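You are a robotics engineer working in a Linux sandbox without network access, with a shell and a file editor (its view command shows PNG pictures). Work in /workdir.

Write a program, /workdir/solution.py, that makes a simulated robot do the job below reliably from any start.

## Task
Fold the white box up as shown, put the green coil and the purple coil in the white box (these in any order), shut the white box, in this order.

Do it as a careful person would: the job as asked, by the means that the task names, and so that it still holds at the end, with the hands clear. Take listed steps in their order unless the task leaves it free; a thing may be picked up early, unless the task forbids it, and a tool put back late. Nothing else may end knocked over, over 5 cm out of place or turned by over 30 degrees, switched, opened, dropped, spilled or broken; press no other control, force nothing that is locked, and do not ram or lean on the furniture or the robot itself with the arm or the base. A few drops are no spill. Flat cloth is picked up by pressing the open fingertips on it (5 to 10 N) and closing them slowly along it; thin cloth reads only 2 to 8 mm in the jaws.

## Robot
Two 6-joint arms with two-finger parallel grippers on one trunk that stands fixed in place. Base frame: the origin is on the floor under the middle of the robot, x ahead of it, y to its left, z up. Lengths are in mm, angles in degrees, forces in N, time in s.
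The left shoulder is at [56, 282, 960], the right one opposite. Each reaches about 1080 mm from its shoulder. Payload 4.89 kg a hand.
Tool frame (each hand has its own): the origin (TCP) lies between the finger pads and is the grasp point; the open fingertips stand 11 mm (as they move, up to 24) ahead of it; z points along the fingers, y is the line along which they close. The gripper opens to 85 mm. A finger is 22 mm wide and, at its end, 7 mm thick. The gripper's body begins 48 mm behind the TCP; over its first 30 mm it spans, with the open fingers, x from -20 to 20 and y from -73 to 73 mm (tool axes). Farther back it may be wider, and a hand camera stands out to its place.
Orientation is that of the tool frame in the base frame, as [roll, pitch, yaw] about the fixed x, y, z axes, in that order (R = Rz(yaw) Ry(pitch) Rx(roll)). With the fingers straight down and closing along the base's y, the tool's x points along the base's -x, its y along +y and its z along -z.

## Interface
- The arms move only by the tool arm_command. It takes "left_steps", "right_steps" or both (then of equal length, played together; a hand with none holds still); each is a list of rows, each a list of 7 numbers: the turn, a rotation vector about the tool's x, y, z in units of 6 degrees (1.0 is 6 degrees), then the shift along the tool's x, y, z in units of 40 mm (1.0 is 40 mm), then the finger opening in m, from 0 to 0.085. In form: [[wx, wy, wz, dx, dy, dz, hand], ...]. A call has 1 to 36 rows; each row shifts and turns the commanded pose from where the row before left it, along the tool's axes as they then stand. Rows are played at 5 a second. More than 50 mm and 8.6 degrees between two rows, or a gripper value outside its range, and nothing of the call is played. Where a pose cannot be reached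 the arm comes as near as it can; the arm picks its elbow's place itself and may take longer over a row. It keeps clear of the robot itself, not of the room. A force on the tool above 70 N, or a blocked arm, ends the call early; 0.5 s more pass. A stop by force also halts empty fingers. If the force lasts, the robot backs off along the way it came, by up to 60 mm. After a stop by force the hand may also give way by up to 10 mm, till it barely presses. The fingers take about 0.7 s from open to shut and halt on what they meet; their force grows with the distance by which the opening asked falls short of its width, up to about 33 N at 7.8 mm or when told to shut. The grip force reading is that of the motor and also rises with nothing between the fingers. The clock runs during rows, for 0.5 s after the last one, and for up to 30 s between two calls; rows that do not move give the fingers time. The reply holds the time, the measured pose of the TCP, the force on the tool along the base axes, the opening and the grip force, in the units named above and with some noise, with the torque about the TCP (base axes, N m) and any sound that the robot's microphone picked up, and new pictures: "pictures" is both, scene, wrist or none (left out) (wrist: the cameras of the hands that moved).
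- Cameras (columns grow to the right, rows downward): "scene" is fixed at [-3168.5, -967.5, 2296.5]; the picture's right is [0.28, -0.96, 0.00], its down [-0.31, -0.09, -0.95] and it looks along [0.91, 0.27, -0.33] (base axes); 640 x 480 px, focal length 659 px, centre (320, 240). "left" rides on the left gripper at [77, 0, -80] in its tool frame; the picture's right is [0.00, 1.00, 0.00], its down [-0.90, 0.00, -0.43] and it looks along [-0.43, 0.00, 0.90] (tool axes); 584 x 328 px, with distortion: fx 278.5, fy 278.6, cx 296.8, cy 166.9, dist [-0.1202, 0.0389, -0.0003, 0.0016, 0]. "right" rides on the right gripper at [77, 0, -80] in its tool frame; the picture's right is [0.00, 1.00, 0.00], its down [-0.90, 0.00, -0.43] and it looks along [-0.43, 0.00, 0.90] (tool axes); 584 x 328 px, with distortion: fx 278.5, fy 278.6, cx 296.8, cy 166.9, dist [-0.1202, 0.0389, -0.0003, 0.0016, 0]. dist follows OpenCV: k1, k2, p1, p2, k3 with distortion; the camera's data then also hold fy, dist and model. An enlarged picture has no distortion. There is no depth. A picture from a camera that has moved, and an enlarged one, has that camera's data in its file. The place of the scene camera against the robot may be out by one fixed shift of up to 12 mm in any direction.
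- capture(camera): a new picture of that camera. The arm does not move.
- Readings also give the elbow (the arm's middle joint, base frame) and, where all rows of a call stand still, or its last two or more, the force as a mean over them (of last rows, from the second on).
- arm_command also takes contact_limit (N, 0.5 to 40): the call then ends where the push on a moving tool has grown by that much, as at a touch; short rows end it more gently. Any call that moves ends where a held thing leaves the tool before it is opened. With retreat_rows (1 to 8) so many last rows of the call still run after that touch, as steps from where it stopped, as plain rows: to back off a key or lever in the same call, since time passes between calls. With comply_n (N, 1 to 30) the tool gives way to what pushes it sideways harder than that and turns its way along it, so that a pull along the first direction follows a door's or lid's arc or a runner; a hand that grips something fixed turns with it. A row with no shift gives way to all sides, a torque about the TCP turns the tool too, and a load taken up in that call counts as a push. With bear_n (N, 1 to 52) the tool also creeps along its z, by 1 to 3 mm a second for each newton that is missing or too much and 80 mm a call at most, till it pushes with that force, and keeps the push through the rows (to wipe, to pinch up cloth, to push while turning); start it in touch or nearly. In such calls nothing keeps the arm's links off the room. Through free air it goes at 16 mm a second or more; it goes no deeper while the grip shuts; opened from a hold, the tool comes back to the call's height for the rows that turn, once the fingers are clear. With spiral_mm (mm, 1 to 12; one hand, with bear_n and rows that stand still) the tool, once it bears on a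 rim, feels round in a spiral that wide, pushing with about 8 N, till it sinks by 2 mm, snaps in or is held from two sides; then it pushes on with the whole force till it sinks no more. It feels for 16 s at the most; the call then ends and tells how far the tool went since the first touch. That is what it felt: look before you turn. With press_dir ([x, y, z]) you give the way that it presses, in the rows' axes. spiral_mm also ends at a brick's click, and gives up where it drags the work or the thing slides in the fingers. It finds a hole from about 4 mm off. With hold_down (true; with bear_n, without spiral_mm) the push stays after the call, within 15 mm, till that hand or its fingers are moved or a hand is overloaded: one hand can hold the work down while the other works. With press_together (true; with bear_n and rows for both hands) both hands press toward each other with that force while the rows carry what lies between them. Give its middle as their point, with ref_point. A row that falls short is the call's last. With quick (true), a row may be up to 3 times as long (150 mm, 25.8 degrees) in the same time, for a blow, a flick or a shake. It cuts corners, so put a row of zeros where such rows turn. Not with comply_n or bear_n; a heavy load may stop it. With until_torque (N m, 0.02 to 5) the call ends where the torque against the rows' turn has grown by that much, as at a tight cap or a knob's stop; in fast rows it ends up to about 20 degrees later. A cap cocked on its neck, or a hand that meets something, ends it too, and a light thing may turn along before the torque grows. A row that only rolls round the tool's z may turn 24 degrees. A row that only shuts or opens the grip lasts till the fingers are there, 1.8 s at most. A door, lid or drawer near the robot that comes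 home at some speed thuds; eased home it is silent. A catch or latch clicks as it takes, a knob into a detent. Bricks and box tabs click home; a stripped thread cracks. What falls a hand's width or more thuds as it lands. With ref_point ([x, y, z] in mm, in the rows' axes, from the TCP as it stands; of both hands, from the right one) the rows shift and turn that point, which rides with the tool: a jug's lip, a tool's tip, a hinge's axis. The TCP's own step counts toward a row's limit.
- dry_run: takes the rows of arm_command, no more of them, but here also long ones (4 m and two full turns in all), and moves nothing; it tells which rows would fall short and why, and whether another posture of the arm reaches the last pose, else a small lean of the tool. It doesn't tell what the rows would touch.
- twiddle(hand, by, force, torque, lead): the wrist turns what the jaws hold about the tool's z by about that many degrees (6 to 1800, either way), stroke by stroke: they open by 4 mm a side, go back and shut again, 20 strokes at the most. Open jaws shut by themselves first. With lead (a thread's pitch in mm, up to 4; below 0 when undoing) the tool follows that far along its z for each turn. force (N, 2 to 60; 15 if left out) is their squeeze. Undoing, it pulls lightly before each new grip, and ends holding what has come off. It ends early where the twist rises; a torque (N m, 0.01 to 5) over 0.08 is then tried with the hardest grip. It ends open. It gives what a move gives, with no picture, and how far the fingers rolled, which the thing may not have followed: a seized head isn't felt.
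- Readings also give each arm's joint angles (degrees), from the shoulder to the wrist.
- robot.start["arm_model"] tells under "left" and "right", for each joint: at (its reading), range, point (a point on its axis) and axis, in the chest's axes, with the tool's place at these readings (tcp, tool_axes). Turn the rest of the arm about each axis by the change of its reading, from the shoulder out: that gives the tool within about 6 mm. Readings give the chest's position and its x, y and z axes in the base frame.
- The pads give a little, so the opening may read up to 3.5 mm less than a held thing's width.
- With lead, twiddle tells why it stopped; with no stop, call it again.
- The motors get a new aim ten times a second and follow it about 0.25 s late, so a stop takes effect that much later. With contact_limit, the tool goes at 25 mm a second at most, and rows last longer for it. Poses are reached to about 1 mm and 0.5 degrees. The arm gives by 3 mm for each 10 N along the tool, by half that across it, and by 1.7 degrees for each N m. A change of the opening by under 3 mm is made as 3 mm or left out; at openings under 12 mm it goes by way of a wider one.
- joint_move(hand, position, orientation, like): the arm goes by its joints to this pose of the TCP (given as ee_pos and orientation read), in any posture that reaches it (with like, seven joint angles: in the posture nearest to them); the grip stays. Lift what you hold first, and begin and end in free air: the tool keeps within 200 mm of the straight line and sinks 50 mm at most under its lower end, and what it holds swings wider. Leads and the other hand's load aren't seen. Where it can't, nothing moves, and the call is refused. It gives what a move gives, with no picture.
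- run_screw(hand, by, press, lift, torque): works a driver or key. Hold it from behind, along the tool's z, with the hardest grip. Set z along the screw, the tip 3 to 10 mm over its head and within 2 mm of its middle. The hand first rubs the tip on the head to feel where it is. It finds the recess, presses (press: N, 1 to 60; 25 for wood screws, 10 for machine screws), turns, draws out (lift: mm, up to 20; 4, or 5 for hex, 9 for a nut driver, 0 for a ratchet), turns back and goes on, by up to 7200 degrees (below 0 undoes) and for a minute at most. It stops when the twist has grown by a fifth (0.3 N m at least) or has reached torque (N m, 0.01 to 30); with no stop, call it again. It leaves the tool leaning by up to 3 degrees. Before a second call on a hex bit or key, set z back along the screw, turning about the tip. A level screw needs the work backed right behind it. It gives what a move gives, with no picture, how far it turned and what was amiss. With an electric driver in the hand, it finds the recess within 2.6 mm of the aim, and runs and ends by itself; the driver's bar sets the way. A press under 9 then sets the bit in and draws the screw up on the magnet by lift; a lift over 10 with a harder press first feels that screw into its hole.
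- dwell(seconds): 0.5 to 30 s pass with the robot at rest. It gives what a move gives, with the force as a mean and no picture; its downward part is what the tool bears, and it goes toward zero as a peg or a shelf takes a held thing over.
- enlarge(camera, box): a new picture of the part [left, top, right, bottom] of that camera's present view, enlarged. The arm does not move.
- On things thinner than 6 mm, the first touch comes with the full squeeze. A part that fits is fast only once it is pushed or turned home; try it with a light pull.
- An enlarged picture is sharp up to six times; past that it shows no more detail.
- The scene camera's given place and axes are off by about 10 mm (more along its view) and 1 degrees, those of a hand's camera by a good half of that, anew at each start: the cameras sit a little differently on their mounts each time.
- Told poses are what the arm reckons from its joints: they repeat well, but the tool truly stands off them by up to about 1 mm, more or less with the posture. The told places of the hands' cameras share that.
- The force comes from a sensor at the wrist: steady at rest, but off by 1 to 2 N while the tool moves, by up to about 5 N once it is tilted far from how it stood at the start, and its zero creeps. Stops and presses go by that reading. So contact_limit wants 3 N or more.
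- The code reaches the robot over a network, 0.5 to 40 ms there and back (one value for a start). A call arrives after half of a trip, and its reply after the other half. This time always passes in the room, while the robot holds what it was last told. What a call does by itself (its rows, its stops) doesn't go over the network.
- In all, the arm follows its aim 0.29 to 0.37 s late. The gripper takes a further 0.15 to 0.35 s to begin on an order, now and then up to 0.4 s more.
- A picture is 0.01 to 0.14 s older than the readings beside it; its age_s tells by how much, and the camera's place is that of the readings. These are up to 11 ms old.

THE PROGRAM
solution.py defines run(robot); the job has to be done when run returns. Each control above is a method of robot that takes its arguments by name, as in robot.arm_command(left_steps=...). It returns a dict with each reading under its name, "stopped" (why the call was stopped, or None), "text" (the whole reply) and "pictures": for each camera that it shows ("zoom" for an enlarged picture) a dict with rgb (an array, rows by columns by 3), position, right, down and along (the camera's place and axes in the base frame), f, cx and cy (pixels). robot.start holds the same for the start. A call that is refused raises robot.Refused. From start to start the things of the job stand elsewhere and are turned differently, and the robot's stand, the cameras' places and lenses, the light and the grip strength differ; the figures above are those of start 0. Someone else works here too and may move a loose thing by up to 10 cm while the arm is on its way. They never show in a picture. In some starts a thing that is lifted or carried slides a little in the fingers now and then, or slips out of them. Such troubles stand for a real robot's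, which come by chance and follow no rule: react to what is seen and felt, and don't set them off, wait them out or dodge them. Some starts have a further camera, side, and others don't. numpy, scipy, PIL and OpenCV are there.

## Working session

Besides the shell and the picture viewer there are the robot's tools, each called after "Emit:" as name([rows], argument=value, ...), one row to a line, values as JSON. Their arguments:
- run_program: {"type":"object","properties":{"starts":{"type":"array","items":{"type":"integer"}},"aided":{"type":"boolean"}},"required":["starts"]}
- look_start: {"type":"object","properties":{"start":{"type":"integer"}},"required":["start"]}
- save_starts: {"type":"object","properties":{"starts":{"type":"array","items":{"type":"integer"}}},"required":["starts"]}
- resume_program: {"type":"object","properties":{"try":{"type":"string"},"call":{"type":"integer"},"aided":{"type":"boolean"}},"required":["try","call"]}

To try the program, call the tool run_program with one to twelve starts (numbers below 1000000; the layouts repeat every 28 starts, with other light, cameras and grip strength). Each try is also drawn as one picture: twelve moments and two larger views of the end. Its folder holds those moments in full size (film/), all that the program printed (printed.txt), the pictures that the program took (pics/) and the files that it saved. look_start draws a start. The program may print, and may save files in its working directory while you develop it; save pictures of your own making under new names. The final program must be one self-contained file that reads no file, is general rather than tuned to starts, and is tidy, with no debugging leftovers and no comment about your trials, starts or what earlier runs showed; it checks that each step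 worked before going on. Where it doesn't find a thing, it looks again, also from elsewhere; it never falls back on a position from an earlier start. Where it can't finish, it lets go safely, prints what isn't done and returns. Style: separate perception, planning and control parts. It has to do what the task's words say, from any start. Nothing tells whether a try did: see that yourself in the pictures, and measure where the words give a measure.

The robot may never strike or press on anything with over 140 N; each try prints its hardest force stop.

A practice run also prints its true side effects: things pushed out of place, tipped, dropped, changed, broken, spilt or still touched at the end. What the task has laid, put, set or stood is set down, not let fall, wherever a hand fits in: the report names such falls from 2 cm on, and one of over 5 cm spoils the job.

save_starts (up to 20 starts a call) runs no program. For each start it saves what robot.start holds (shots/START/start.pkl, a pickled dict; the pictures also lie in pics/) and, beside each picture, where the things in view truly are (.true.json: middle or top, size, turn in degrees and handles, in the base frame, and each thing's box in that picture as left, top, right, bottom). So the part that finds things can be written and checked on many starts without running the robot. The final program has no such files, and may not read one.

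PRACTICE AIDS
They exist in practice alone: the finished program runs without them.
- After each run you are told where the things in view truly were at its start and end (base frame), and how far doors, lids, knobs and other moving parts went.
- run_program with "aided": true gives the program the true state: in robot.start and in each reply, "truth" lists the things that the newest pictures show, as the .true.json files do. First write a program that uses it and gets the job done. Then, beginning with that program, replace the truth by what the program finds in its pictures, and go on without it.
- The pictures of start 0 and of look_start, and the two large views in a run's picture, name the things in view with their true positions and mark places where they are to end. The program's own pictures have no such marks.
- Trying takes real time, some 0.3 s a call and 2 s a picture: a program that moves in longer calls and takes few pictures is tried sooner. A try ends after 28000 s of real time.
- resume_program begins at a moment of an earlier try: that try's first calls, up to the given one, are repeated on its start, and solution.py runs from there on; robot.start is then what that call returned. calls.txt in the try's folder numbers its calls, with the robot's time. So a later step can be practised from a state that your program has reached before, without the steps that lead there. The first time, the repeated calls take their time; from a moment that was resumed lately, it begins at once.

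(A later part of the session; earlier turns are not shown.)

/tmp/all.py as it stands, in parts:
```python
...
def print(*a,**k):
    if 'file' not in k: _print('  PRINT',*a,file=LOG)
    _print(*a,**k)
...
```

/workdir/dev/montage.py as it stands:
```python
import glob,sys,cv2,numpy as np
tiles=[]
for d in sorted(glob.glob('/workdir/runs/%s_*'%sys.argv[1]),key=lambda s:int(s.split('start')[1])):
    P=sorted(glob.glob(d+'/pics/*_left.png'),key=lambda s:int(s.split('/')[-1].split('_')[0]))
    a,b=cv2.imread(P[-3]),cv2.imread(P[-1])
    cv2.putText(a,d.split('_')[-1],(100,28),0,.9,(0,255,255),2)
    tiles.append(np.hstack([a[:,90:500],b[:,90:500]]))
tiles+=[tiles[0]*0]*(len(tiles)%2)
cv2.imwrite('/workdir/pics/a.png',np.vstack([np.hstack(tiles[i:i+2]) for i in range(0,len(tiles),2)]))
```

View /workdir/pics/a.png

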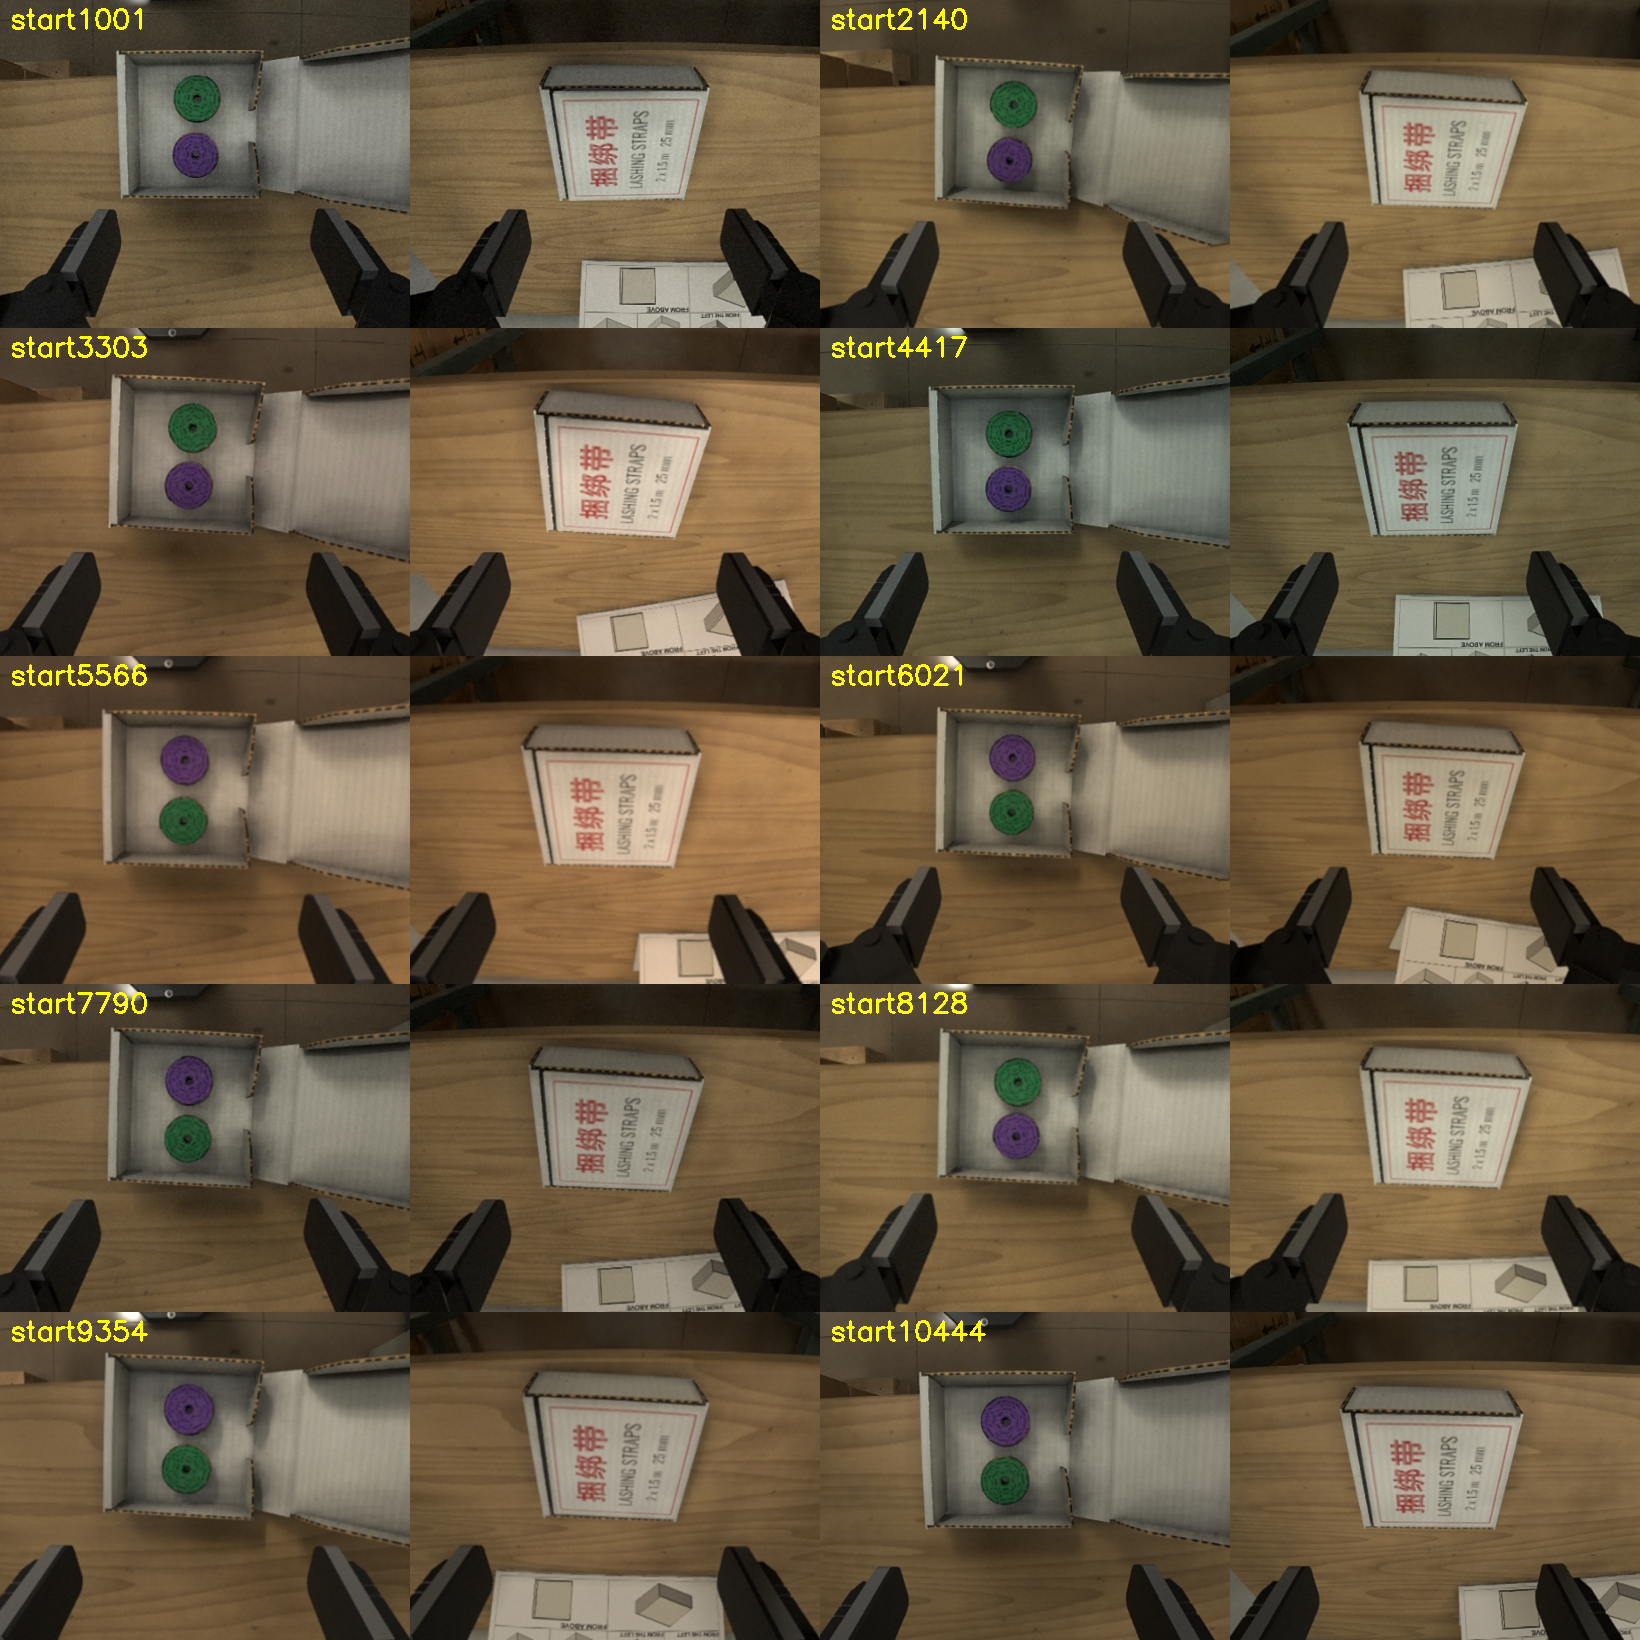

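```bash
cd /workdir && cmp solution.py old/final_1.py; python3 -c "
print([l+28*k for l,k in zip((4,9,11,14,17,18,19,20,23,24,25,26),(411,977,1502,2203,3111,4870,6021,7345,9001,12345,20011,31007))])"
```

```text
[11512, 27365, 42067, 61698, 87125, 136378, 168607, 205680, 252051, 345684, 560333, 868222]
```

Emit:
run_program(starts=[11512,27365,42067,61698,87125,136378,168607,205680,252051,345684,560333,868222])

```text
start 11512: the program ran to its end; ended at 1023 s after 422 calls; force stops 0; side effects: none; picture: runs/068_start11512/film.png
truly, at the start (base frame, mm): white box middle [803.0, 148.0, 741.0], turned 27.0 degrees; coil middle [741.0, -87.0, 752.0], turned 32.0 degrees; white box inside top [802.0, 149.0, 743.0], turned 27.0 degrees; coil middle [945.0, -108.0, 752.0], turned 49.0 degrees; white box left lid wing middle [629.0, 285.0, 741.0], turned to 0.0 degrees (shut 90.0, open 0.0); white box lid flap middle [669.0, 407.0, 741.0], turned to 0.0 degrees (shut 90.0, open 0.0); white box left back ear middle [666.0, 191.0, 741.0], turned to 0.0 degrees (shut 90.0, open 0.0); white box lid middle [712.0, 325.0, 741.0], turned to 0.0 degrees (shut 90.0, open 0.0); white box back wall middle [756.0, 238.0, 741.0], turned to -0.0 degrees (shut 90.0, open 0.0); white box right lid wing middle [791.0, 369.0, 741.0], turned to 0.0 degrees (shut 90.0, open 0.0); white box left side middle [712.0, 101.0, 741.0], turned to -0.0 degrees (shut 90.0, open 0.0); white box left front ear middle [760.0, 10.0, 741.0], turned to -0.0 degrees (shut 90.0, open 0.0); white box right back ear middle [847.0, 285.0, 741.0], turned to 0.0 degrees (shut 90.0, open 0.0)
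truly, at the end (base frame, mm): white box middle [683.0, 100.0, 741.0], turned -1.0 degrees; coil middle [719.0, 98.0, 755.0], turned 30.0 degrees; white box inside top [683.0, 102.0, 743.0], turned -1.0 degrees; coil middle [650.0, 102.0, 755.0], turned 46.0 degrees; white box left back ear middle [637.0, 174.0, 767.0], turned to 90.6 degrees (shut 90.0, open 0.0); white box back wall middle [684.0, 178.0, 767.0], turned to 87.6 degrees (shut 90.0, open 0.0); carton middle [640.0, -600.0, 744.0], turned -88.0 degrees; white box right back ear middle [732.0, 172.0, 766.0], turned to 90.9 degrees (shut 90.0, open 0.0); white box left lid wing middle [613.0, 105.0, 774.0], turned to 98.1 degrees (shut 90.0, open 0.0); white box left side middle [606.0, 102.0, 767.0], turned to 90.7 degrees (shut 90.0, open 0.0); white box lid middle [683.0, 107.0, 793.0], turned to 91.7 degrees (shut 90.0, open 0.0)
truly, parts that move: white box left lid wing turns from 90 (shut) to 0 (open) degrees: 0 at the start, -0.2 to 165.4 on the way, 98.1 at the end; white box lid flap turns from 90 (shut) to 0 (open) degrees: 0 at the start, 0 to 122.5 on the way, 87.9 at the end; white box left back ear turns from 90 (shut) to 0 (open) degrees: 0 at the start, -32.5 to 162.6 on the way, 90.6 at the end; white box lid turns from 90 (shut) to 0 (open) degrees: 0 at the start, -0.9 to 91.8 on the way, 91.7 at the end; white box back wall turns from 90 (shut) to 0 (open) degrees: -0 at the start, -0.1 to 90.7 on the way, 87.6 at the end; white box right lid wing turns from 90 (shut) to 0 (open) degrees: 0 at the start, 0 to 164.7 on the way, 97.2 at the end; white box left side turns from 90 (shut) to 0 (open) degrees: -0 at the start, -0.6 to 147.8 on the way, 90.7 at the end; white box left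 front ear turns from 90 (shut) to 0 (open) degrees: -0 at the start, -32.6 to 161.2 on the way, 89.6 at the end
The box is folded, holds both coils and is shut.

start 27365: the program ran to its end; ended at 977 s after 411 calls; force stops 0; side effects: none; picture: runs/068_start27365/film.png
truly, at the start (base frame, mm): white box middle [882.0, 268.0, 741.0], turned -2.0 degrees; coil middle [853.0, -15.0, 752.0], turned -104.0 degrees; white box inside top [882.0, 270.0, 743.0], turned -2.0 degrees; coil middle [747.0, 49.0, 752.0], turned -109.0 degrees; white box left side middle [780.0, 272.0, 741.0], turned to -0.0 degrees (shut 90.0, open 0.0); white box left back ear middle [784.0, 374.0, 741.0], turned to 0.0 degrees (shut 90.0, open 0.0); white box left front ear middle [776.0, 170.0, 741.0], turned to -0.0 degrees (shut 90.0, open 0.0); white box left lid wing middle [798.0, 474.0, 741.0], turned to 0.0 degrees (shut 90.0, open 0.0); white box back wall middle [886.0, 370.0, 741.0], turned to -0.0 degrees (shut 90.0, open 0.0); white box front wall middle [878.0, 166.0, 741.0], turned to -0.0 degrees (shut 90.0, open 0.0); white box lid middle [890.0, 467.0, 741.0], turned to 0.0 degrees (shut 90.0, open 0.0); white box wall top middle [877.0, 137.0, 741.0], turned to -0.0 degrees (shut 90.0, open 0.0); white box inner wall middle [876.0, 108.0, 741.0], turned to 0.0 degrees (shut 90.0, open 0.0)
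truly, at the end (base frame, mm): white box middle [783.0, 99.0, 741.0], turned -5.0 degrees; white box inside top [783.0, 101.0, 743.0], turned -5.0 degrees; coil middle [816.0, 98.0, 755.0], turned -115.0 degrees; carton middle [740.0, -500.0, 744.0], turned -88.0 degrees; white box back wall middle [790.0, 176.0, 767.0], turned to 87.7 degrees (shut 90.0, open 0.0); white box left lid wing middle [714.0, 110.0, 772.0], turned to 97.2 degrees (shut 90.0, open 0.0); white box left side middle [707.0, 106.0, 767.0], turned to 90.6 degrees (shut 90.0, open 0.0)
truly, parts that move: white box left side turns from 90 (shut) to 0 (open) degrees: -0 at the start, -0.6 to 147.5 on the way, 90.6 at the end; white box left back ear turns from 90 (shut) to 0 (open) degrees: 0 at the start, -30.9 to 164 on the way, 90.9 at the end; white box left front ear turns from 90 (shut) to 0 (open) degrees: -0 at the start, -31 to 161.8 on the way, 89.6 at the end; white box left lid wing turns from 90 (shut) to 0 (open) degrees: 0 at the start, -0.7 to 163.5 on the way, 97.2 at the end; white box back wall turns from 90 (shut) to 0 (open) degrees: -0 at the start, -0.1 to 90.6 on the way, 87.7 at the end; white box front wall turns from 90 (shut) to 0 (open) degrees: -0 at the start, -0.1 to 93 on the way, 89.4 at the end; white box lid turns from 90 (shut) to 0 (open) degrees: 0 at the start, -0.3 to 93.5 on the way, 93.5 at the end; white box wall top turns from 90 (shut) to 0 (open) degrees: -0 at the start, -1.2 to 93.9 on the way, 88.2 at the end
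The box is folded, holds both coils and is shut.

start 42067: the program ran to its end; ended at 1013 s after 414 calls; force stops 0; side effects: none; picture: runs/068_start42067/film.png
truly, at the start (base frame, mm): white box middle [758.0, 161.0, 741.0], turned 5.0 degrees; coil middle [995.0, 103.0, 752.0], turned 179.0 degrees; white box inside top [758.0, 162.0, 743.0], turned 5.0 degrees; coil middle [717.0, -140.0, 752.0], turned 179.0 degrees; white box left lid wing middle [648.0, 354.0, 741.0], turned to 0.0 degrees (shut 90.0, open 0.0); white box left back ear middle [647.0, 252.0, 741.0], turned to 0.0 degrees (shut 90.0, open 0.0); white box lid middle [739.0, 359.0, 741.0], turned to 0.0 degrees (shut 90.0, open 0.0); white box lid flap middle [731.0, 451.0, 741.0], turned to 0.0 degrees (shut 90.0, open 0.0); white box back wall middle [748.0, 262.0, 741.0], turned to -0.0 degrees (shut 90.0, open 0.0); white box left side middle [656.0, 151.0, 741.0], turned to -0.0 degrees (shut 90.0, open 0.0); white box right lid wing middle [830.0, 371.0, 741.0], turned to 0.0 degrees (shut 90.0, open 0.0); white box right back ear middle [850.0, 271.0, 741.0], turned to 0.0 degrees (shut 90.0, open 0.0); white box left front ear middle [666.0, 49.0, 741.0], turned to -0.0 degrees (shut 90.0, open 0.0); white box inner wall middle [773.0, 2.0, 741.0], turned to 0.0 degrees (shut 90.0, open 0.0); white box right side middle [860.0, 170.0, 741.0], turned to -0.0 degrees (shut 90.0, open 0.0); white box wall top middle [770.0, 30.0, 741.0], turned to -0.0 degrees (shut 90.0, open 0.0)
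truly, at the end (base frame, mm): carton middle [640.0, -500.0, 744.0], turned -88.0 degrees; white box back wall middle [689.0, 181.0, 767.0], turned to 87.6 degrees (shut 90.0, open 0.0); white box left lid wing middle [615.0, 112.0, 773.0], turned to 97.1 degrees (shut 90.0, open 0.0); white box left side middle [608.0, 108.0, 767.0], turned to 91.3 degrees (shut 90.0, open 0.0); white box lid middle [684.0, 111.0, 793.0], turned to 92.2 degrees (shut 90.0, open 0.0)
truly, parts that move: white box left lid wing turns from 90 (shut) to 0 (open) degrees: 0 at the start, -0.4 to 163.5 on the way, 97.1 at the end; white box left back ear turns from 90 (shut) to 0 (open) degrees: 0 at the start, -33.4 to 163.6 on the way, 91.6 at the end; white box lid turns from 90 (shut) to 0 (open) degrees: 0 at the start, 0 to 92.3 on the way, 92.2 at the end; white box lid flap turns from 90 (shut) to 0 (open) degrees: 0 at the start, 0 to 121.4 on the way, 87.4 at the end; white box back wall turns from 90 (shut) to 0 (open) degrees: -0 at the start, -0.1 to 90.7 on the way, 87.6 at the end; white box left side turns from 90 (shut) to 0 (open) degrees: -0 at the start, -0.5 to 148 on the way, 91.3 at the end; white box right lid wing turns from 90 (shut) to 0 (open) degrees: 0 at the start, 0 to 163.1 on the way, 96.9 at the end; white box right back ear turns from 90 (shut) to 0 (open) degrees: 0 at the start, -27.9 to 158.5 on the way, 91.5 at the end
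The box is folded, holds both coils and is shut.

start 61698: the program ran to its end; ended at 1004 s after 408 calls; force stops 0; side effects: none; picture: runs/068_start61698/film.png
truly, at the start (base frame, mm): white box middle [821.0, 162.0, 741.0], turned 26.0 degrees; coil middle [782.0, -102.0, 752.0], turned -156.0 degrees; white box inside top [821.0, 164.0, 743.0], turned 26.0 degrees; coil middle [906.0, -122.0, 752.0], turned 156.0 degrees; white box left lid wing middle [650.0, 304.0, 741.0], turned to 0.0 degrees (shut 90.0, open 0.0); white box left back ear middle [685.0, 209.0, 741.0], turned to 0.0 degrees (shut 90.0, open 0.0); white box lid flap middle [694.0, 424.0, 741.0], turned to -0.0 degrees (shut 90.0, open 0.0); white box lid middle [734.0, 341.0, 741.0], turned to -0.0 degrees (shut 90.0, open 0.0); white box left front ear middle [775.0, 25.0, 741.0], turned to -0.0 degrees (shut 90.0, open 0.0); white box back wall middle [777.0, 254.0, 741.0], turned to -0.0 degrees (shut 90.0, open 0.0); white box left side middle [730.0, 117.0, 741.0], turned to -0.0 degrees (shut 90.0, open 0.0); white box right lid wing middle [815.0, 384.0, 741.0], turned to 0.0 degrees (shut 90.0, open 0.0); white box inner wall middle [891.0, 19.0, 741.0], turned to -0.0 degrees (shut 90.0, open 0.0); white box wall top middle [879.0, 44.0, 741.0], turned to -0.0 degrees (shut 90.0, open 0.0); white box front wall middle [866.0, 70.0, 741.0], turned to -0.0 degrees (shut 90.0, open 0.0); white box right back ear middle [868.0, 298.0, 741.0], turned to 0.0 degrees (shut 90.0, open 0.0)
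truly, at the end (base frame, mm): white box middle [732.0, 103.0, 741.0], turned -1.0 degrees; white box back wall middle [734.0, 181.0, 767.0], turned to 87.6 degrees (shut 90.0, open 0.0); white box left lid wing middle [662.0, 108.0, 774.0], turned to 95.9 degrees (shut 90.0, open 0.0); white box left side middle [656.0, 105.0, 767.0], turned to 91.1 degrees (shut 90.0, open 0.0); white box lid middle [732.0, 110.0, 793.0], turned to 91.8 degrees (shut 90.0, open 0.0); carton middle [690.0, -650.0, 744.0], turned -88.0 degrees
truly, parts that move: white box left lid wing turns from 90 (shut) to 0 (open) degrees: 0 at the start, -1.1 to 161.4 on the way, 95.9 at the end; white box left back ear turns from 90 (shut) to 0 (open) degrees: 0 at the start, -33.3 to 164 on the way, 91.5 at the end; white box lid flap turns from 90 (shut) to 0 (open) degrees: -0 at the start, -0 to 120.1 on the way, 87.8 at the end; white box lid turns from 90 (shut) to 0 (open) degrees: -0 at the start, -1.6 to 91.8 on the way, 91.8 at the end; white box left front ear turns from 90 (shut) to 0 (open) degrees: -0 at the start, -33.4 to 162 on the way, 89.6 at the end; white box back wall turns from 90 (shut) to 0 (open) degrees: -0 at the start, -0.2 to 90.6 on the way, 87.6 at the end; white box left side turns from 90 (shut) to 0 (open) degrees: -0 at the start, -0.4 to 148 on the way, 91.1 at the end; white box right lid wing turns from 90 (shut) to 0 (open) degrees: 0 at the start, 0 to 163.5 on the way, 97.1 at the end
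The box is folded, holds both coils and is shut.

start 87125: the program ran to its end; ended at 1093 s after 438 calls; force stops 1, the hardest at 70 N; side effects: none; picture: runs/068_start87125/film.png
truly, at the start (base frame, mm): white box middle [860.0, 315.0, 741.0], turned 5.0 degrees; coil middle [934.0, 74.0, 752.0], turned -23.0 degrees; white box inside top [860.0, 317.0, 743.0], turned 5.0 degrees; coil middle [823.0, 16.0, 752.0], turned -105.0 degrees; white box left back ear middle [749.0, 408.0, 741.0], turned to 0.0 degrees (shut 90.0, open 0.0); white box left front ear middle [767.0, 204.0, 741.0], turned to -0.0 degrees (shut 90.0, open 0.0); white box left side middle [758.0, 306.0, 741.0], turned to -0.0 degrees (shut 90.0, open 0.0); white box left lid wing middle [750.0, 509.0, 741.0], turned to 0.0 degrees (shut 90.0, open 0.0); white box inner wall middle [874.0, 156.0, 741.0], turned to 0.0 degrees (shut 90.0, open 0.0); white box wall top middle [871.0, 185.0, 741.0], turned to -0.0 degrees (shut 90.0, open 0.0)
truly, at the end (base frame, mm): white box middle [732.0, 101.0, 741.0], turned -4.0 degrees; coil middle [764.0, 99.0, 755.0], turned -28.0 degrees; white box inside top [732.0, 103.0, 743.0], turned -4.0 degrees; coil middle [701.0, 102.0, 755.0], turned -110.0 degrees; carton middle [690.0, -550.0, 744.0], turned -88.0 degrees; white box left back ear middle [690.0, 177.0, 767.0], turned to 91.5 degrees (shut 90.0, open 0.0); white box back wall middle [737.0, 178.0, 767.0], turned to 87.8 degrees (shut 90.0, open 0.0); white box left lid wing middle [663.0, 110.0, 771.0], turned to 97.3 degrees (shut 90.0, open 0.0); white box left side middle [656.0, 107.0, 767.0], turned to 90.7 degrees (shut 90.0, open 0.0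); white box right back ear middle [784.0, 170.0, 766.0], turned to 91.7 degrees (shut 90.0, open 0.0); white box lid middle [732.0, 108.0, 791.0], turned to 93.7 degrees (shut 90.0, open 0.0)
truly, parts that move: white box left back ear turns from 90 (shut) to 0 (open) degrees: 0 at the start, -27.9 to 159.2 on the way, 91.5 at the end; white box left front ear turns from 90 (shut) to 0 (open) degrees: -0 at the start, -27.9 to 161.4 on the way, 89.6 at the end; white box left side turns from 90 (shut) to 0 (open) degrees: -0 at the start, -0.1 to 146.8 on the way, 90.7 at the end; white box left lid wing turns from 90 (shut) to 0 (open) degrees: 0 at the start, -0.4 to 163.5 on the way, 97.3 at the end; white box inner wall turns from 90 (shut) to 0 (open) degrees: 0 at the start, 0 to 114.1 on the way, 90.1 at the end; white box wall top turns from 90 (shut) to 0 (open) degrees: -0 at the start, -0 to 94.2 on the way, 89.1 at the end; white box back wall turns from 90 (shut) to 0 (open) degrees: -0 at the start, -0.1 to 90.7 on the way, 87.8 at the end; white box right side turns from 90 (shut) to 0 (open) degrees: -0 at the start, -0 to 145.6 on the way, 91 at the end
Trying again: the left hand was stopped: stopped in row 4 (right hand): the force on the tool passed its limit at 70 N (the readings are from after the stop); the commanded pose is now the measured one.
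The box is folded, holds both coils and is shut.

start 136378: the program ran to its end; ended at 1017 s after 426 calls; force stops 0; side effects: none; picture: runs/068_start136378/film.png
truly, at the start (base frame, mm): white box middle [845.0, 276.0, 741.0], turned 28.0 degrees; coil middle [868.0, -11.0, 752.0], turned 10.0 degrees; white box inside top [844.0, 277.0, 743.0], turned 28.0 degrees; coil middle [730.0, -121.0, 752.0], turned 149.0 degrees; white box left back ear middle [707.0, 317.0, 741.0], turned to 0.0 degrees (shut 90.0, open 0.0); white box left lid wing middle [669.0, 411.0, 741.0], turned to 0.0 degrees (shut 90.0, open 0.0); white box back wall middle [797.0, 366.0, 741.0], turned to -0.0 degrees (shut 90.0, open 0.0); white box left side middle [755.0, 227.0, 741.0], turned to -0.0 degrees (shut 90.0, open 0.0); white box lid middle [751.0, 451.0, 741.0], turned to 0.0 degrees (shut 90.0, open 0.0); white box right back ear middle [887.0, 413.0, 741.0], turned to 0.0 degrees (shut 90.0, open 0.0); white box lid flap middle [707.0, 532.0, 741.0], turned to 0.0 degrees (shut 90.0, open 0.0); white box right lid wing middle [830.0, 497.0, 741.0], turned to 0.0 degrees (shut 90.0, open 0.0); white box left front ear middle [804.0, 137.0, 741.0], turned to -0.0 degrees (shut 90.0, open 0.0); white box right side middle [935.0, 324.0, 741.0], turned to -0.0 degrees (shut 90.0, open 0.0); white box front wall middle [893.0, 185.0, 741.0], turned to -0.0 degrees (shut 90.0, open 0.0); white box wall top middle [907.0, 160.0, 741.0], turned to -0.0 degrees (shut 90.0, open 0.0)
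truly, at the end (base frame, mm): white box middle [733.0, 101.0, 741.0], turned -2.0 degrees; carton middle [690.0, -500.0, 744.0], turned -88.0 degrees; white box back wall middle [736.0, 178.0, 767.0], turned to 87.7 degrees (shut 90.0, open 0.0); white box left lid wing middle [664.0, 107.0, 773.0], turned to 96.9 degrees (shut 90.0, open 0.0); white box left side middle [656.0, 104.0, 767.0], turned to 89.6 degrees (shut 90.0, open 0.0); white box lid middle [733.0, 108.0, 792.0], turned to 92.4 degrees (shut 90.0, open 0.0)
truly, parts that move: white box left back ear turns from 90 (shut) to 0 (open) degrees: 0 at the start, -30.8 to 161.4 on the way, 91.4 at the end; white box left lid wing turns from 90 (shut) to 0 (open) degrees: 0 at the start, -0.5 to 162.9 on the way, 96.9 at the end; white box back wall turns from 90 (shut) to 0 (open) degrees: -0 at the start, -0.1 to 90.7 on the way, 87.7 at the end; white box left side turns from 90 (shut) to 0 (open) degrees: -0 at the start, -0.9 to 147.5 on the way, 89.6 at the end; white box lid turns from 90 (shut) to 0 (open) degrees: 0 at the start, -0.2 to 92.4 on the way, 92.4 at the end; white box right back ear turns from 90 (shut) to 0 (open) degrees: 0 at the start, -27.9 to 161.2 on the way, 91.9 at the end; white box lid flap turns from 90 (shut) to 0 (open) degrees: 0 at the start, 0 to 120.6 on the way, 87.3 at the end; white box right lid wing turns from 90 (shut) to 0 (open) degrees: 0 at the start, 0 to 165 on the way, 97.4 at the end
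The box is folded, holds both coils and is shut.

start 168607: the program ran to its end; ended at 956 s after 397 calls; force stops 0; side effects: none; picture: runs/068_start168607/film.png
truly, at the start (base frame, mm): white box middle [773.0, 176.0, 741.0], turned 0.0 degrees; coil middle [805.0, -236.0, 752.0], turned 105.0 degrees; white box inside top [773.0, 177.0, 743.0], turned 0.0 degrees; coil middle [972.0, -4.0, 752.0], turned -103.0 degrees; white box left lid wing middle [680.0, 377.0, 741.0], turned to 0.0 degrees (shut 90.0, open 0.0); white box left back ear middle [670.0, 277.0, 741.0], turned to 0.0 degrees (shut 90.0, open 0.0); white box lid middle [771.0, 375.0, 741.0], turned to 0.0 degrees (shut 90.0, open 0.0); white box back wall middle [772.0, 278.0, 741.0], turned to -0.0 degrees (shut 90.0, open 0.0); white box lid flap middle [771.0, 467.0, 741.0], turned to 0.0 degrees (shut 90.0, open 0.0); white box right lid wing middle [863.0, 378.0, 741.0], turned to 0.0 degrees (shut 90.0, open 0.0); white box left side middle [670.0, 175.0, 741.0], turned to -0.0 degrees (shut 90.0, open 0.0); white box right back ear middle [874.0, 278.0, 741.0], turned to 0.0 degrees (shut 90.0, open 0.0); white box right side middle [875.0, 176.0, 741.0], turned to -0.0 degrees (shut 90.0, open 0.0); carton middle [640.0, -600.0, 744.0], turned -88.0 degrees; white box left front ear middle [671.0, 72.0, 741.0], turned to -0.0 degrees (shut 90.0, open 0.0); white box inner wall middle [773.0, 16.0, 741.0], turned to 0.0 degrees (shut 90.0, open 0.0)
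truly, at the end (base frame, mm): white box middle [683.0, 101.0, 741.0], turned -1.0 degrees; white box back wall middle [684.0, 179.0, 767.0], turned to 87.6 degrees (shut 90.0, open 0.0); carton middle [640.0, -600.0, 744.0], turned -88.0 degrees; white box left lid wing middle [613.0, 106.0, 773.0], turned to 96.0 degrees (shut 90.0, open 0.0); white box left side middle [607.0, 102.0, 767.0], turned to 91.0 degrees (shut 90.0, open 0.0); white box lid middle [683.0, 108.0, 793.0], turned to 92.2 degrees (shut 90.0, open 0.0)
truly, parts that move: white box left lid wing turns from 90 (shut) to 0 (open) degrees: 0 at the start, -0.1 to 161.7 on the way, 96 at the end; white box left back ear turns from 90 (shut) to 0 (open) degrees: 0 at the start, -27.9 to 162 on the way, 91.5 at the end; white box lid turns from 90 (shut) to 0 (open) degrees: 0 at the start, -0.3 to 92.2 on the way, 92.2 at the end; white box back wall turns from 90 (shut) to 0 (open) degrees: -0 at the start, -0.1 to 90.7 on the way, 87.6 at the end; white box lid flap turns from 90 (shut) to 0 (open) degrees: 0 at the start, 0 to 119.3 on the way, 87.5 at the end; white box right lid wing turns from 90 (shut) to 0 (open) degrees: 0 at the start, 0 to 163.5 on the way, 97 at the end; white box left side turns from 90 (shut) to 0 (open) degrees: -0 at the start, -0.8 to 146.8 on the way, 91 at the end; white box right back ear turns from 90 (shut) to 0 (open) degrees: 0 at the start, -27.2 to 158.5 on the way, 91.2 at the end
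The box is folded, holds both coils and is shut.

start 205680: the program ran to its end; ended at 992 s after 413 calls; force stops 0; side effects: none; picture: runs/068_start205680/film.png
truly, at the start (base frame, mm): white box middle [849.0, 181.0, 741.0], turned -15.0 degrees; coil middle [1034.0, -155.0, 752.0], turned -68.0 degrees; white box inside top [849.0, 182.0, 743.0], turned -15.0 degrees; coil middle [742.0, -194.0, 752.0], turned 15.0 degrees; white box left side middle [750.0, 207.0, 741.0], turned to -0.0 degrees (shut 90.0, open 0.0); white box left back ear middle [776.0, 305.0, 741.0], turned to 0.0 degrees (shut 90.0, open 0.0); white box left front ear middle [724.0, 107.0, 741.0], turned to -0.0 degrees (shut 90.0, open 0.0); white box left lid wing middle [811.0, 400.0, 741.0], turned to 0.0 degrees (shut 90.0, open 0.0); white box back wall middle [875.0, 280.0, 741.0], turned to -0.0 degrees (shut 90.0, open 0.0); white box front wall middle [823.0, 82.0, 741.0], turned to -0.0 degrees (shut 90.0, open 0.0); white box wall top middle [816.0, 54.0, 741.0], turned to -0.0 degrees (shut 90.0, open 0.0); white box lid middle [899.0, 374.0, 741.0], turned to 0.0 degrees (shut 90.0, open 0.0); white box inner wall middle [808.0, 26.0, 741.0], turned to 0.0 degrees (shut 90.0, open 0.0)
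truly, at the end (base frame, mm): coil middle [707.0, 107.0, 755.0], turned -69.0 degrees; white box back wall middle [737.0, 182.0, 767.0], turned to 87.4 degrees (shut 90.0, open 0.0); white box left lid wing middle [664.0, 110.0, 775.0], turned to 95.2 degrees (shut 90.0, open 0.0); white box left side middle [658.0, 107.0, 767.0], turned to 89.5 degrees (shut 90.0, open 0.0); white box lid middle [735.0, 112.0, 795.0], turned to 90.9 degrees (shut 90.0, open 0.0); carton middle [690.0, -650.0, 744.0], turned -88.0 degrees
truly, parts that move: white box left side turns from 90 (shut) to 0 (open) degrees: -0 at the start, -0.7 to 146.6 on the way, 89.5 at the end; white box left back ear turns from 90 (shut) to 0 (open) degrees: 0 at the start, -27.9 to 158.7 on the way, 89.4 at the end; white box left front ear turns from 90 (shut) to 0 (open) degrees: -0 at the start, -27.9 to 160.9 on the way, 89.6 at the end; white box left lid wing turns from 90 (shut) to 0 (open) degrees: 0 at the start, -0.6 to 160.4 on the way, 95.2 at the end; white box back wall turns from 90 (shut) to 0 (open) degrees: -0 at the start, -0.1 to 90.6 on the way, 87.4 at the end; white box front wall turns from 90 (shut) to 0 (open) degrees: -0 at the start, -0.1 to 93.2 on the way, 89.4 at the end; white box wall top turns from 90 (shut) to 0 (open) degrees: -0 at the start, -1.2 to 92.5 on the way, 87.3 at the end; white box lid turns from 90 (shut) to 0 (open) degrees: 0 at the start, -0.1 to 90.9 on the way, 90.9 at the end
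The box is folded, holds both coils and is shut.

start 252051: the program ran to its end; ended at 1023 s after 424 calls; force stops 0; side effects: none; picture: runs/068_start252051/film.png
truly, at the start (base frame, mm): white box middle [812.0, 223.0, 741.0], turned 20.0 degrees; coil middle [855.0, -144.0, 752.0], turned 54.0 degrees; white box inside top [812.0, 225.0, 743.0], turned 20.0 degrees; coil middle [754.0, -56.0, 752.0], turned -135.0 degrees; white box left lid wing middle [656.0, 381.0, 741.0], turned to 0.0 degrees (shut 90.0, open 0.0); white box left back ear middle [681.0, 283.0, 741.0], turned to 0.0 degrees (shut 90.0, open 0.0); white box lid middle [743.0, 410.0, 741.0], turned to 0.0 degrees (shut 90.0, open 0.0); white box lid flap middle [710.0, 496.0, 741.0], turned to 0.0 degrees (shut 90.0, open 0.0); white box left front ear middle [752.0, 91.0, 741.0], turned to -0.0 degrees (shut 90.0, open 0.0); white box back wall middle [776.0, 319.0, 741.0], turned to -0.0 degrees (shut 90.0, open 0.0); white box left side middle [716.0, 187.0, 741.0], turned to -0.0 degrees (shut 90.0, open 0.0); white box inner wall middle [868.0, 73.0, 741.0], turned to 0.0 degrees (shut 90.0, open 0.0); white box wall top middle [858.0, 100.0, 741.0], turned to -0.0 degrees (shut 90.0, open 0.0); white box right lid wing middle [827.0, 445.0, 741.0], turned to 0.0 degrees (shut 90.0, open 0.0)
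truly, at the end (base frame, mm): white box middle [730.0, 103.0, 741.0], turned -3.0 degrees; coil middle [698.0, 107.0, 755.0], turned 50.0 degrees; white box inside top [730.0, 105.0, 743.0], turned -3.0 degrees; coil middle [761.0, 103.0, 755.0], turned -138.0 degrees; carton middle [690.0, -550.0, 744.0], turned -88.0 degrees; white box left back ear middle [686.0, 178.0, 767.0], turned to 92.1 degrees (shut 90.0, open 0.0); white box back wall middle [734.0, 181.0, 767.0], turned to 87.7 degrees (shut 90.0, open 0.0); white box left lid wing middle [661.0, 111.0, 773.0], turned to 98.8 degrees (shut 90.0, open 0.0); white box left side middle [654.0, 107.0, 767.0], turned to 90.8 degrees (shut 90.0, open 0.0); white box right back ear middle [781.0, 173.0, 767.0], turned to 91.8 degrees (shut 90.0, open 0.0); white box lid middle [730.0, 110.0, 792.0], turned to 92.6 degrees (shut 90.0, open 0.0)
truly, parts that move: white box left lid wing turns from 90 (shut) to 0 (open) degrees: 0 at the start, -0.8 to 166.1 on the way, 98.8 at the end; white box left back ear turns from 90 (shut) to 0 (open) degrees: 0 at the start, -40.9 to 164.9 on the way, 92.1 at the end; white box lid turns from 90 (shut) to 0 (open) degrees: 0 at the start, -0.2 to 92.6 on the way, 92.6 at the end; white box lid flap turns from 90 (shut) to 0 (open) degrees: 0 at the start, 0 to 122 on the way, 87.1 at the end; white box left front ear turns from 90 (shut) to 0 (open) degrees: -0 at the start, -40.9 to 162 on the way, 89.6 at the end; white box back wall turns from 90 (shut) to 0 (open) degrees: -0 at the start, -0.2 to 90.7 on the way, 87.7 at the end; white box left side turns from 90 (shut) to 0 (open) degrees: -0 at the start, -0.9 to 149.8 on the way, 90.8 at the end; white box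 inner wall turns from 90 (shut) to 0 (open) degrees: 0 at the start, 0 to 111.7 on the way, 89.6 at the end
The box is folded, holds both coils and is shut.

start 345684: the program ran to its end; ended at 1085 s after 456 calls; force stops 0; side effects: none; picture: runs/068_start345684/film.png
truly, at the start (base frame, mm): white box middle [731.0, 244.0, 741.0], turned 34.0 degrees; coil middle [949.0, -1.0, 752.0], turned -100.0 degrees; white box inside top [730.0, 246.0, 743.0], turned 34.0 degrees; coil middle [841.0, 31.0, 752.0], turned -66.0 degrees; white box lid middle [618.0, 409.0, 741.0], turned to -0.0 degrees (shut 90.0, open 0.0); white box back wall middle [673.0, 329.0, 741.0], turned to -0.0 degrees (shut 90.0, open 0.0); white box right lid wing middle [692.0, 463.0, 741.0], turned to 0.0 degrees (shut 90.0, open 0.0); white box left lid wing middle [541.0, 359.0, 741.0], turned to 0.0 degrees (shut 90.0, open 0.0); white box lid flap middle [566.0, 485.0, 741.0], turned to 0.0 degrees (shut 90.0, open 0.0); white box right back ear middle [757.0, 386.0, 741.0], turned to 0.0 degrees (shut 90.0, open 0.0); white box left back ear middle [589.0, 270.0, 741.0], turned to 0.0 degrees (shut 90.0, open 0.0); white box right side middle [815.0, 302.0, 741.0], turned to -0.0 degrees (shut 90.0, open 0.0); white box left side middle [647.0, 186.0, 741.0], turned to -0.0 degrees (shut 90.0, open 0.0); white box front wall middle [789.0, 160.0, 741.0], turned to -0.0 degrees (shut 90.0, open 0.0); white box left front ear middle [705.0, 102.0, 741.0], turned to -0.0 degrees (shut 90.0, open 0.0); white box right front ear middle [873.0, 217.0, 741.0], turned to -0.0 degrees (shut 90.0, open 0.0)
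truly, at the end (base frame, mm): white box middle [683.0, 97.0, 741.0], turned -2.0 degrees; coil middle [715.0, 99.0, 755.0], turned -94.0 degrees; white box inside top [683.0, 99.0, 743.0], turned -2.0 degrees; coil middle [651.0, 101.0, 755.0], turned -68.0 degrees; carton middle [640.0, -550.0, 744.0], turned -88.0 degrees; white box left back ear middle [637.0, 173.0, 767.0], turned to 89.4 degrees (shut 90.0, open 0.0); white box back wall middle [686.0, 175.0, 767.0], turned to 87.4 degrees (shut 90.0, open 0.0); white box right back ear middle [734.0, 169.0, 767.0], turned to 89.5 degrees (shut 90.0, open 0.0); white box left lid wing middle [613.0, 104.0, 775.0], turned to 97.3 degrees (shut 90.0, open 0.0); white box left side middle [606.0, 100.0, 767.0], turned to 89.6 degrees (shut 90.0, open 0.0); white box lid middle [683.0, 104.0, 794.0], turned to 91.0 degrees (shut 90.0, open 0.0)
truly, parts that move: white box lid turns from 90 (shut) to 0 (open) degrees: -0 at the start, -0.1 to 91 on the way, 91 at the end; white box back wall turns from 90 (shut) to 0 (open) degrees: -0 at the start, -0.2 to 90.7 on the way, 87.4 at the end; white box right lid wing turns from 90 (shut) to 0 (open) degrees: 0 at the start, 0 to 162.9 on the way, 96.6 at the end; white box left lid wing turns from 90 (shut) to 0 (open) degrees: 0 at the start, -0.1 to 164 on the way, 97.3 at the end; white box lid flap turns from 90 (shut) to 0 (open) degrees: 0 at the start, 0 to 120.2 on the way, 88.5 at the end; white box right back ear turns from 90 (shut) to 0 (open) degrees: 0 at the start, -27.9 to 161 on the way, 89.5 at the end; white box left back ear turns from 90 (shut) to 0 (open) degrees: 0 at the start, -27.9 to 161.4 on the way, 89.4 at the end; white box right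 side turns from 90 (shut) to 0 (open) degrees: -0 at the start, -0 to 146.5 on the way, 89.6 at the end
The box is folded, holds both coils and is shut.

start 560333: the program ran to its end; ended at 1075 s after 439 calls; force stops 0; side effects: none; picture: runs/068_start560333/film.png
truly, at the start (base frame, mm): white box middle [831.0, 209.0, 741.0], turned 42.0 degrees; coil middle [707.0, 47.0, 752.0], turned -51.0 degrees; white box inside top [830.0, 210.0, 743.0], turned 42.0 degrees; coil middle [817.0, -114.0, 752.0], turned 118.0 degrees; white box lid middle [698.0, 358.0, 741.0], turned to -0.0 degrees (shut 90.0, open 0.0); white box lid flap middle [637.0, 427.0, 741.0], turned to 0.0 degrees (shut 90.0, open 0.0); white box right lid wing middle [765.0, 421.0, 741.0], turned to 0.0 degrees (shut 90.0, open 0.0); white box left lid wing middle [628.0, 299.0, 741.0], turned to 0.0 degrees (shut 90.0, open 0.0); white box back wall middle [763.0, 285.0, 741.0], turned to -0.0 degrees (shut 90.0, open 0.0); white box right back ear middle [839.0, 353.0, 741.0], turned to 0.0 degrees (shut 90.0, open 0.0); white box left back ear middle [687.0, 217.0, 741.0], turned to 0.0 degrees (shut 90.0, open 0.0); white box right side middle [907.0, 277.0, 741.0], turned to -0.0 degrees (shut 90.0, open 0.0); white box left side middle [755.0, 141.0, 741.0], turned to -0.0 degrees (shut 90.0, open 0.0); white box left front ear middle [823.0, 64.0, 741.0], turned to -0.0 degrees (shut 90.0, open 0.0); white box front wall middle [899.0, 132.0, 741.0], turned to -0.0 degrees (shut 90.0, open 0.0); white box right front ear middle [975.0, 200.0, 741.0], turned to -0.0 degrees (shut 90.0, open 0.0)
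truly, at the end (base frame, mm): coil middle [698.0, 105.0, 755.0], turned 112.0 degrees; carton middle [690.0, -550.0, 744.0], turned -88.0 degrees; white box back wall middle [738.0, 178.0, 767.0], turned to 87.6 degrees (shut 90.0, open 0.0); white box left lid wing middle [662.0, 110.0, 775.0], turned to 97.3 degrees (shut 90.0, open 0.0); white box left side middle [655.0, 107.0, 767.0], turned to 91.1 degrees (shut 90.0, open 0.0); white box lid middle [732.0, 108.0, 795.0], turned to 90.6 degrees (shut 90.0, open 0.0)
truly, parts that move: white box lid turns from 90 (shut) to 0 (open) degrees: -0 at the start, -0.2 to 90.8 on the way, 90.6 at the end; white box lid flap turns from 90 (shut) to 0 (open) degrees: 0 at the start, 0 to 123 on the way, 88.8 at the end; white box right lid wing turns from 90 (shut) to 0 (open) degrees: 0 at the start, 0 to 163.5 on the way, 97.2 at the end; white box left lid wing turns from 90 (shut) to 0 (open) degrees: 0 at the start, -0.3 to 163.6 on the way, 97.3 at the end; white box back wall turns from 90 (shut) to 0 (open) degrees: -0 at the start, -0.1 to 90.7 on the way, 87.6 at the end; white box right back ear turns from 90 (shut) to 0 (open) degrees: 0 at the start, -27 to 159.5 on the way, 92.6 at the end; white box left back ear turns from 90 (shut) to 0 (open) degrees: 0 at the start, -35.8 to 164 on the way, 92.8 at the end; white box right side turns from 90 (shut) to 0 (open) degrees: -0 at the start, -0 to 145.9 on the way, 90.9 at the end
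The box is folded, holds both coils and is shut.

start 868222: the program ran to its end; ended at 973 s after 403 calls; force stops 0; side effects: none; picture: runs/068_start868222/film.png
truly, at the start (base frame, mm): white box middle [755.0, 78.0, 741.0], turned -18.0 degrees; coil middle [736.0, -208.0, 752.0], turned -119.0 degrees; white box inside top [756.0, 80.0, 743.0], turned -18.0 degrees; coil middle [990.0, 28.0, 752.0], turned 64.0 degrees; white box left back ear middle [689.0, 206.0, 741.0], turned to 0.0 degrees (shut 90.0, open 0.0); white box left side middle [658.0, 109.0, 741.0], turned to -0.0 degrees (shut 90.0, open 0.0); white box left lid wing middle [729.0, 299.0, 741.0], turned to 0.0 degrees (shut 90.0, open 0.0); white box left front ear middle [627.0, 11.0, 741.0], turned to -0.0 degrees (shut 90.0, open 0.0); white box back wall middle [786.0, 175.0, 741.0], turned to -0.0 degrees (shut 90.0, open 0.0); white box lid middle [816.0, 268.0, 741.0], turned to 0.0 degrees (shut 90.0, open 0.0); white box inner wall middle [707.0, -74.0, 741.0], turned to 0.0 degrees (shut 90.0, open 0.0); white box front wall middle [724.0, -20.0, 741.0], turned to -0.0 degrees (shut 90.0, open 0.0); white box wall top middle [716.0, -47.0, 741.0], turned to -0.0 degrees (shut 90.0, open 0.0); white box lid flap middle [843.0, 356.0, 741.0], turned to 0.0 degrees (shut 90.0, open 0.0); white box right back ear middle [883.0, 144.0, 741.0], turned to 0.0 degrees (shut 90.0, open 0.0); white box right side middle [853.0, 47.0, 741.0], turned to -0.0 degrees (shut 90.0, open 0.0)
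truly, at the end (base frame, mm): white box middle [731.0, 101.0, 741.0], turned -2.0 degrees; coil middle [764.0, 100.0, 755.0], turned -122.0 degrees; white box inside top [731.0, 102.0, 743.0], turned -2.0 degrees; coil middle [700.0, 103.0, 755.0], turned 63.0 degrees; white box left back ear middle [686.0, 175.0, 767.0], turned to 91.2 degrees (shut 90.0, open 0.0); white box back wall middle [734.0, 178.0, 767.0], turned to 87.6 degrees (shut 90.0, open 0.0); white box left lid wing middle [660.0, 107.0, 774.0], turned to 94.6 degrees (shut 90.0, open 0.0); white box left side middle [654.0, 104.0, 767.0], turned to 90.6 degrees (shut 90.0, open 0.0); white box right back ear middle [781.0, 171.0, 767.0], turned to 90.8 degrees (shut 90.0, open 0.0); white box lid middle [731.0, 108.0, 794.0], turned to 91.4 degrees (shut 90.0, open 0.0); carton middle [690.0, -650.0, 744.0], turned -88.0 degrees
truly, parts that move: white box left back ear turns from 90 (shut) to 0 (open) degrees: 0 at the start, -32.6 to 161 on the way, 91.2 at the end; white box left side turns from 90 (shut) to 0 (open) degrees: -0 at the start, -0.2 to 147.8 on the way, 90.6 at the end; white box left lid wing turns from 90 (shut) to 0 (open) degrees: 0 at the start, -1.2 to 159.2 on the way, 94.6 at the end; white box left front ear turns from 90 (shut) to 0 (open) degrees: -0 at the start, -32.6 to 160.6 on the way, 89.6 at the end; white box back wall turns from 90 (shut) to 0 (open) degrees: -0 at the start, -0.3 to 90.6 on the way, 87.6 at the end; white box lid turns from 90 (shut) to 0 (open) degrees: 0 at the start, -0.2 to 91.4 on the way, 91.4 at the end; white box inner wall turns from 90 (shut) to 0 (open) degrees: 0 at the start, 0 to 111.1 on the way, 89.9 at the end; white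 box front wall turns from 90 (shut) to 0 (open) degrees: -0 at the start, -0 to 92.4 on the way, 89.4 at the end
The box is folded, holds both coils and is shut.
```

```bash
cd /workdir; python3 dev/montage.py 068 && python3 -c "
import cv2; a=cv2.imread('pics/a.png'); cv2.imwrite('pics/a.png',cv2.resize(a,None,fx=.75,fy=.75,interpolation=cv2.INTER_AREA))"; cat runs/068_*/printed.txt | sort | uniq -c | cut -c1-200; for d in runs/067_* runs/068_*; do cmp -s solution.py $d/solution.py || echo "differs: $d"; done; ls -d runs/067_* runs/068_* | wc -l; grep -nE "truth|open\(|pickle|import " solution.py
```

```text
     12 The box is folded, holds both coils and is shut.
      1 Trying again: the left hand was stopped: stopped in row 4 (right hand): the force on the tool passed its limit at 70 N (the readings are from after the stop); the commanded pose is now the mea
22
7:import re
8:from collections import namedtuple
9:from contextlib import suppress
10:from itertools import product
12:import cv2
13:import numpy as np
14:from scipy.optimize import least_squares
15:from scipy.spatial.transform import Rotation
```

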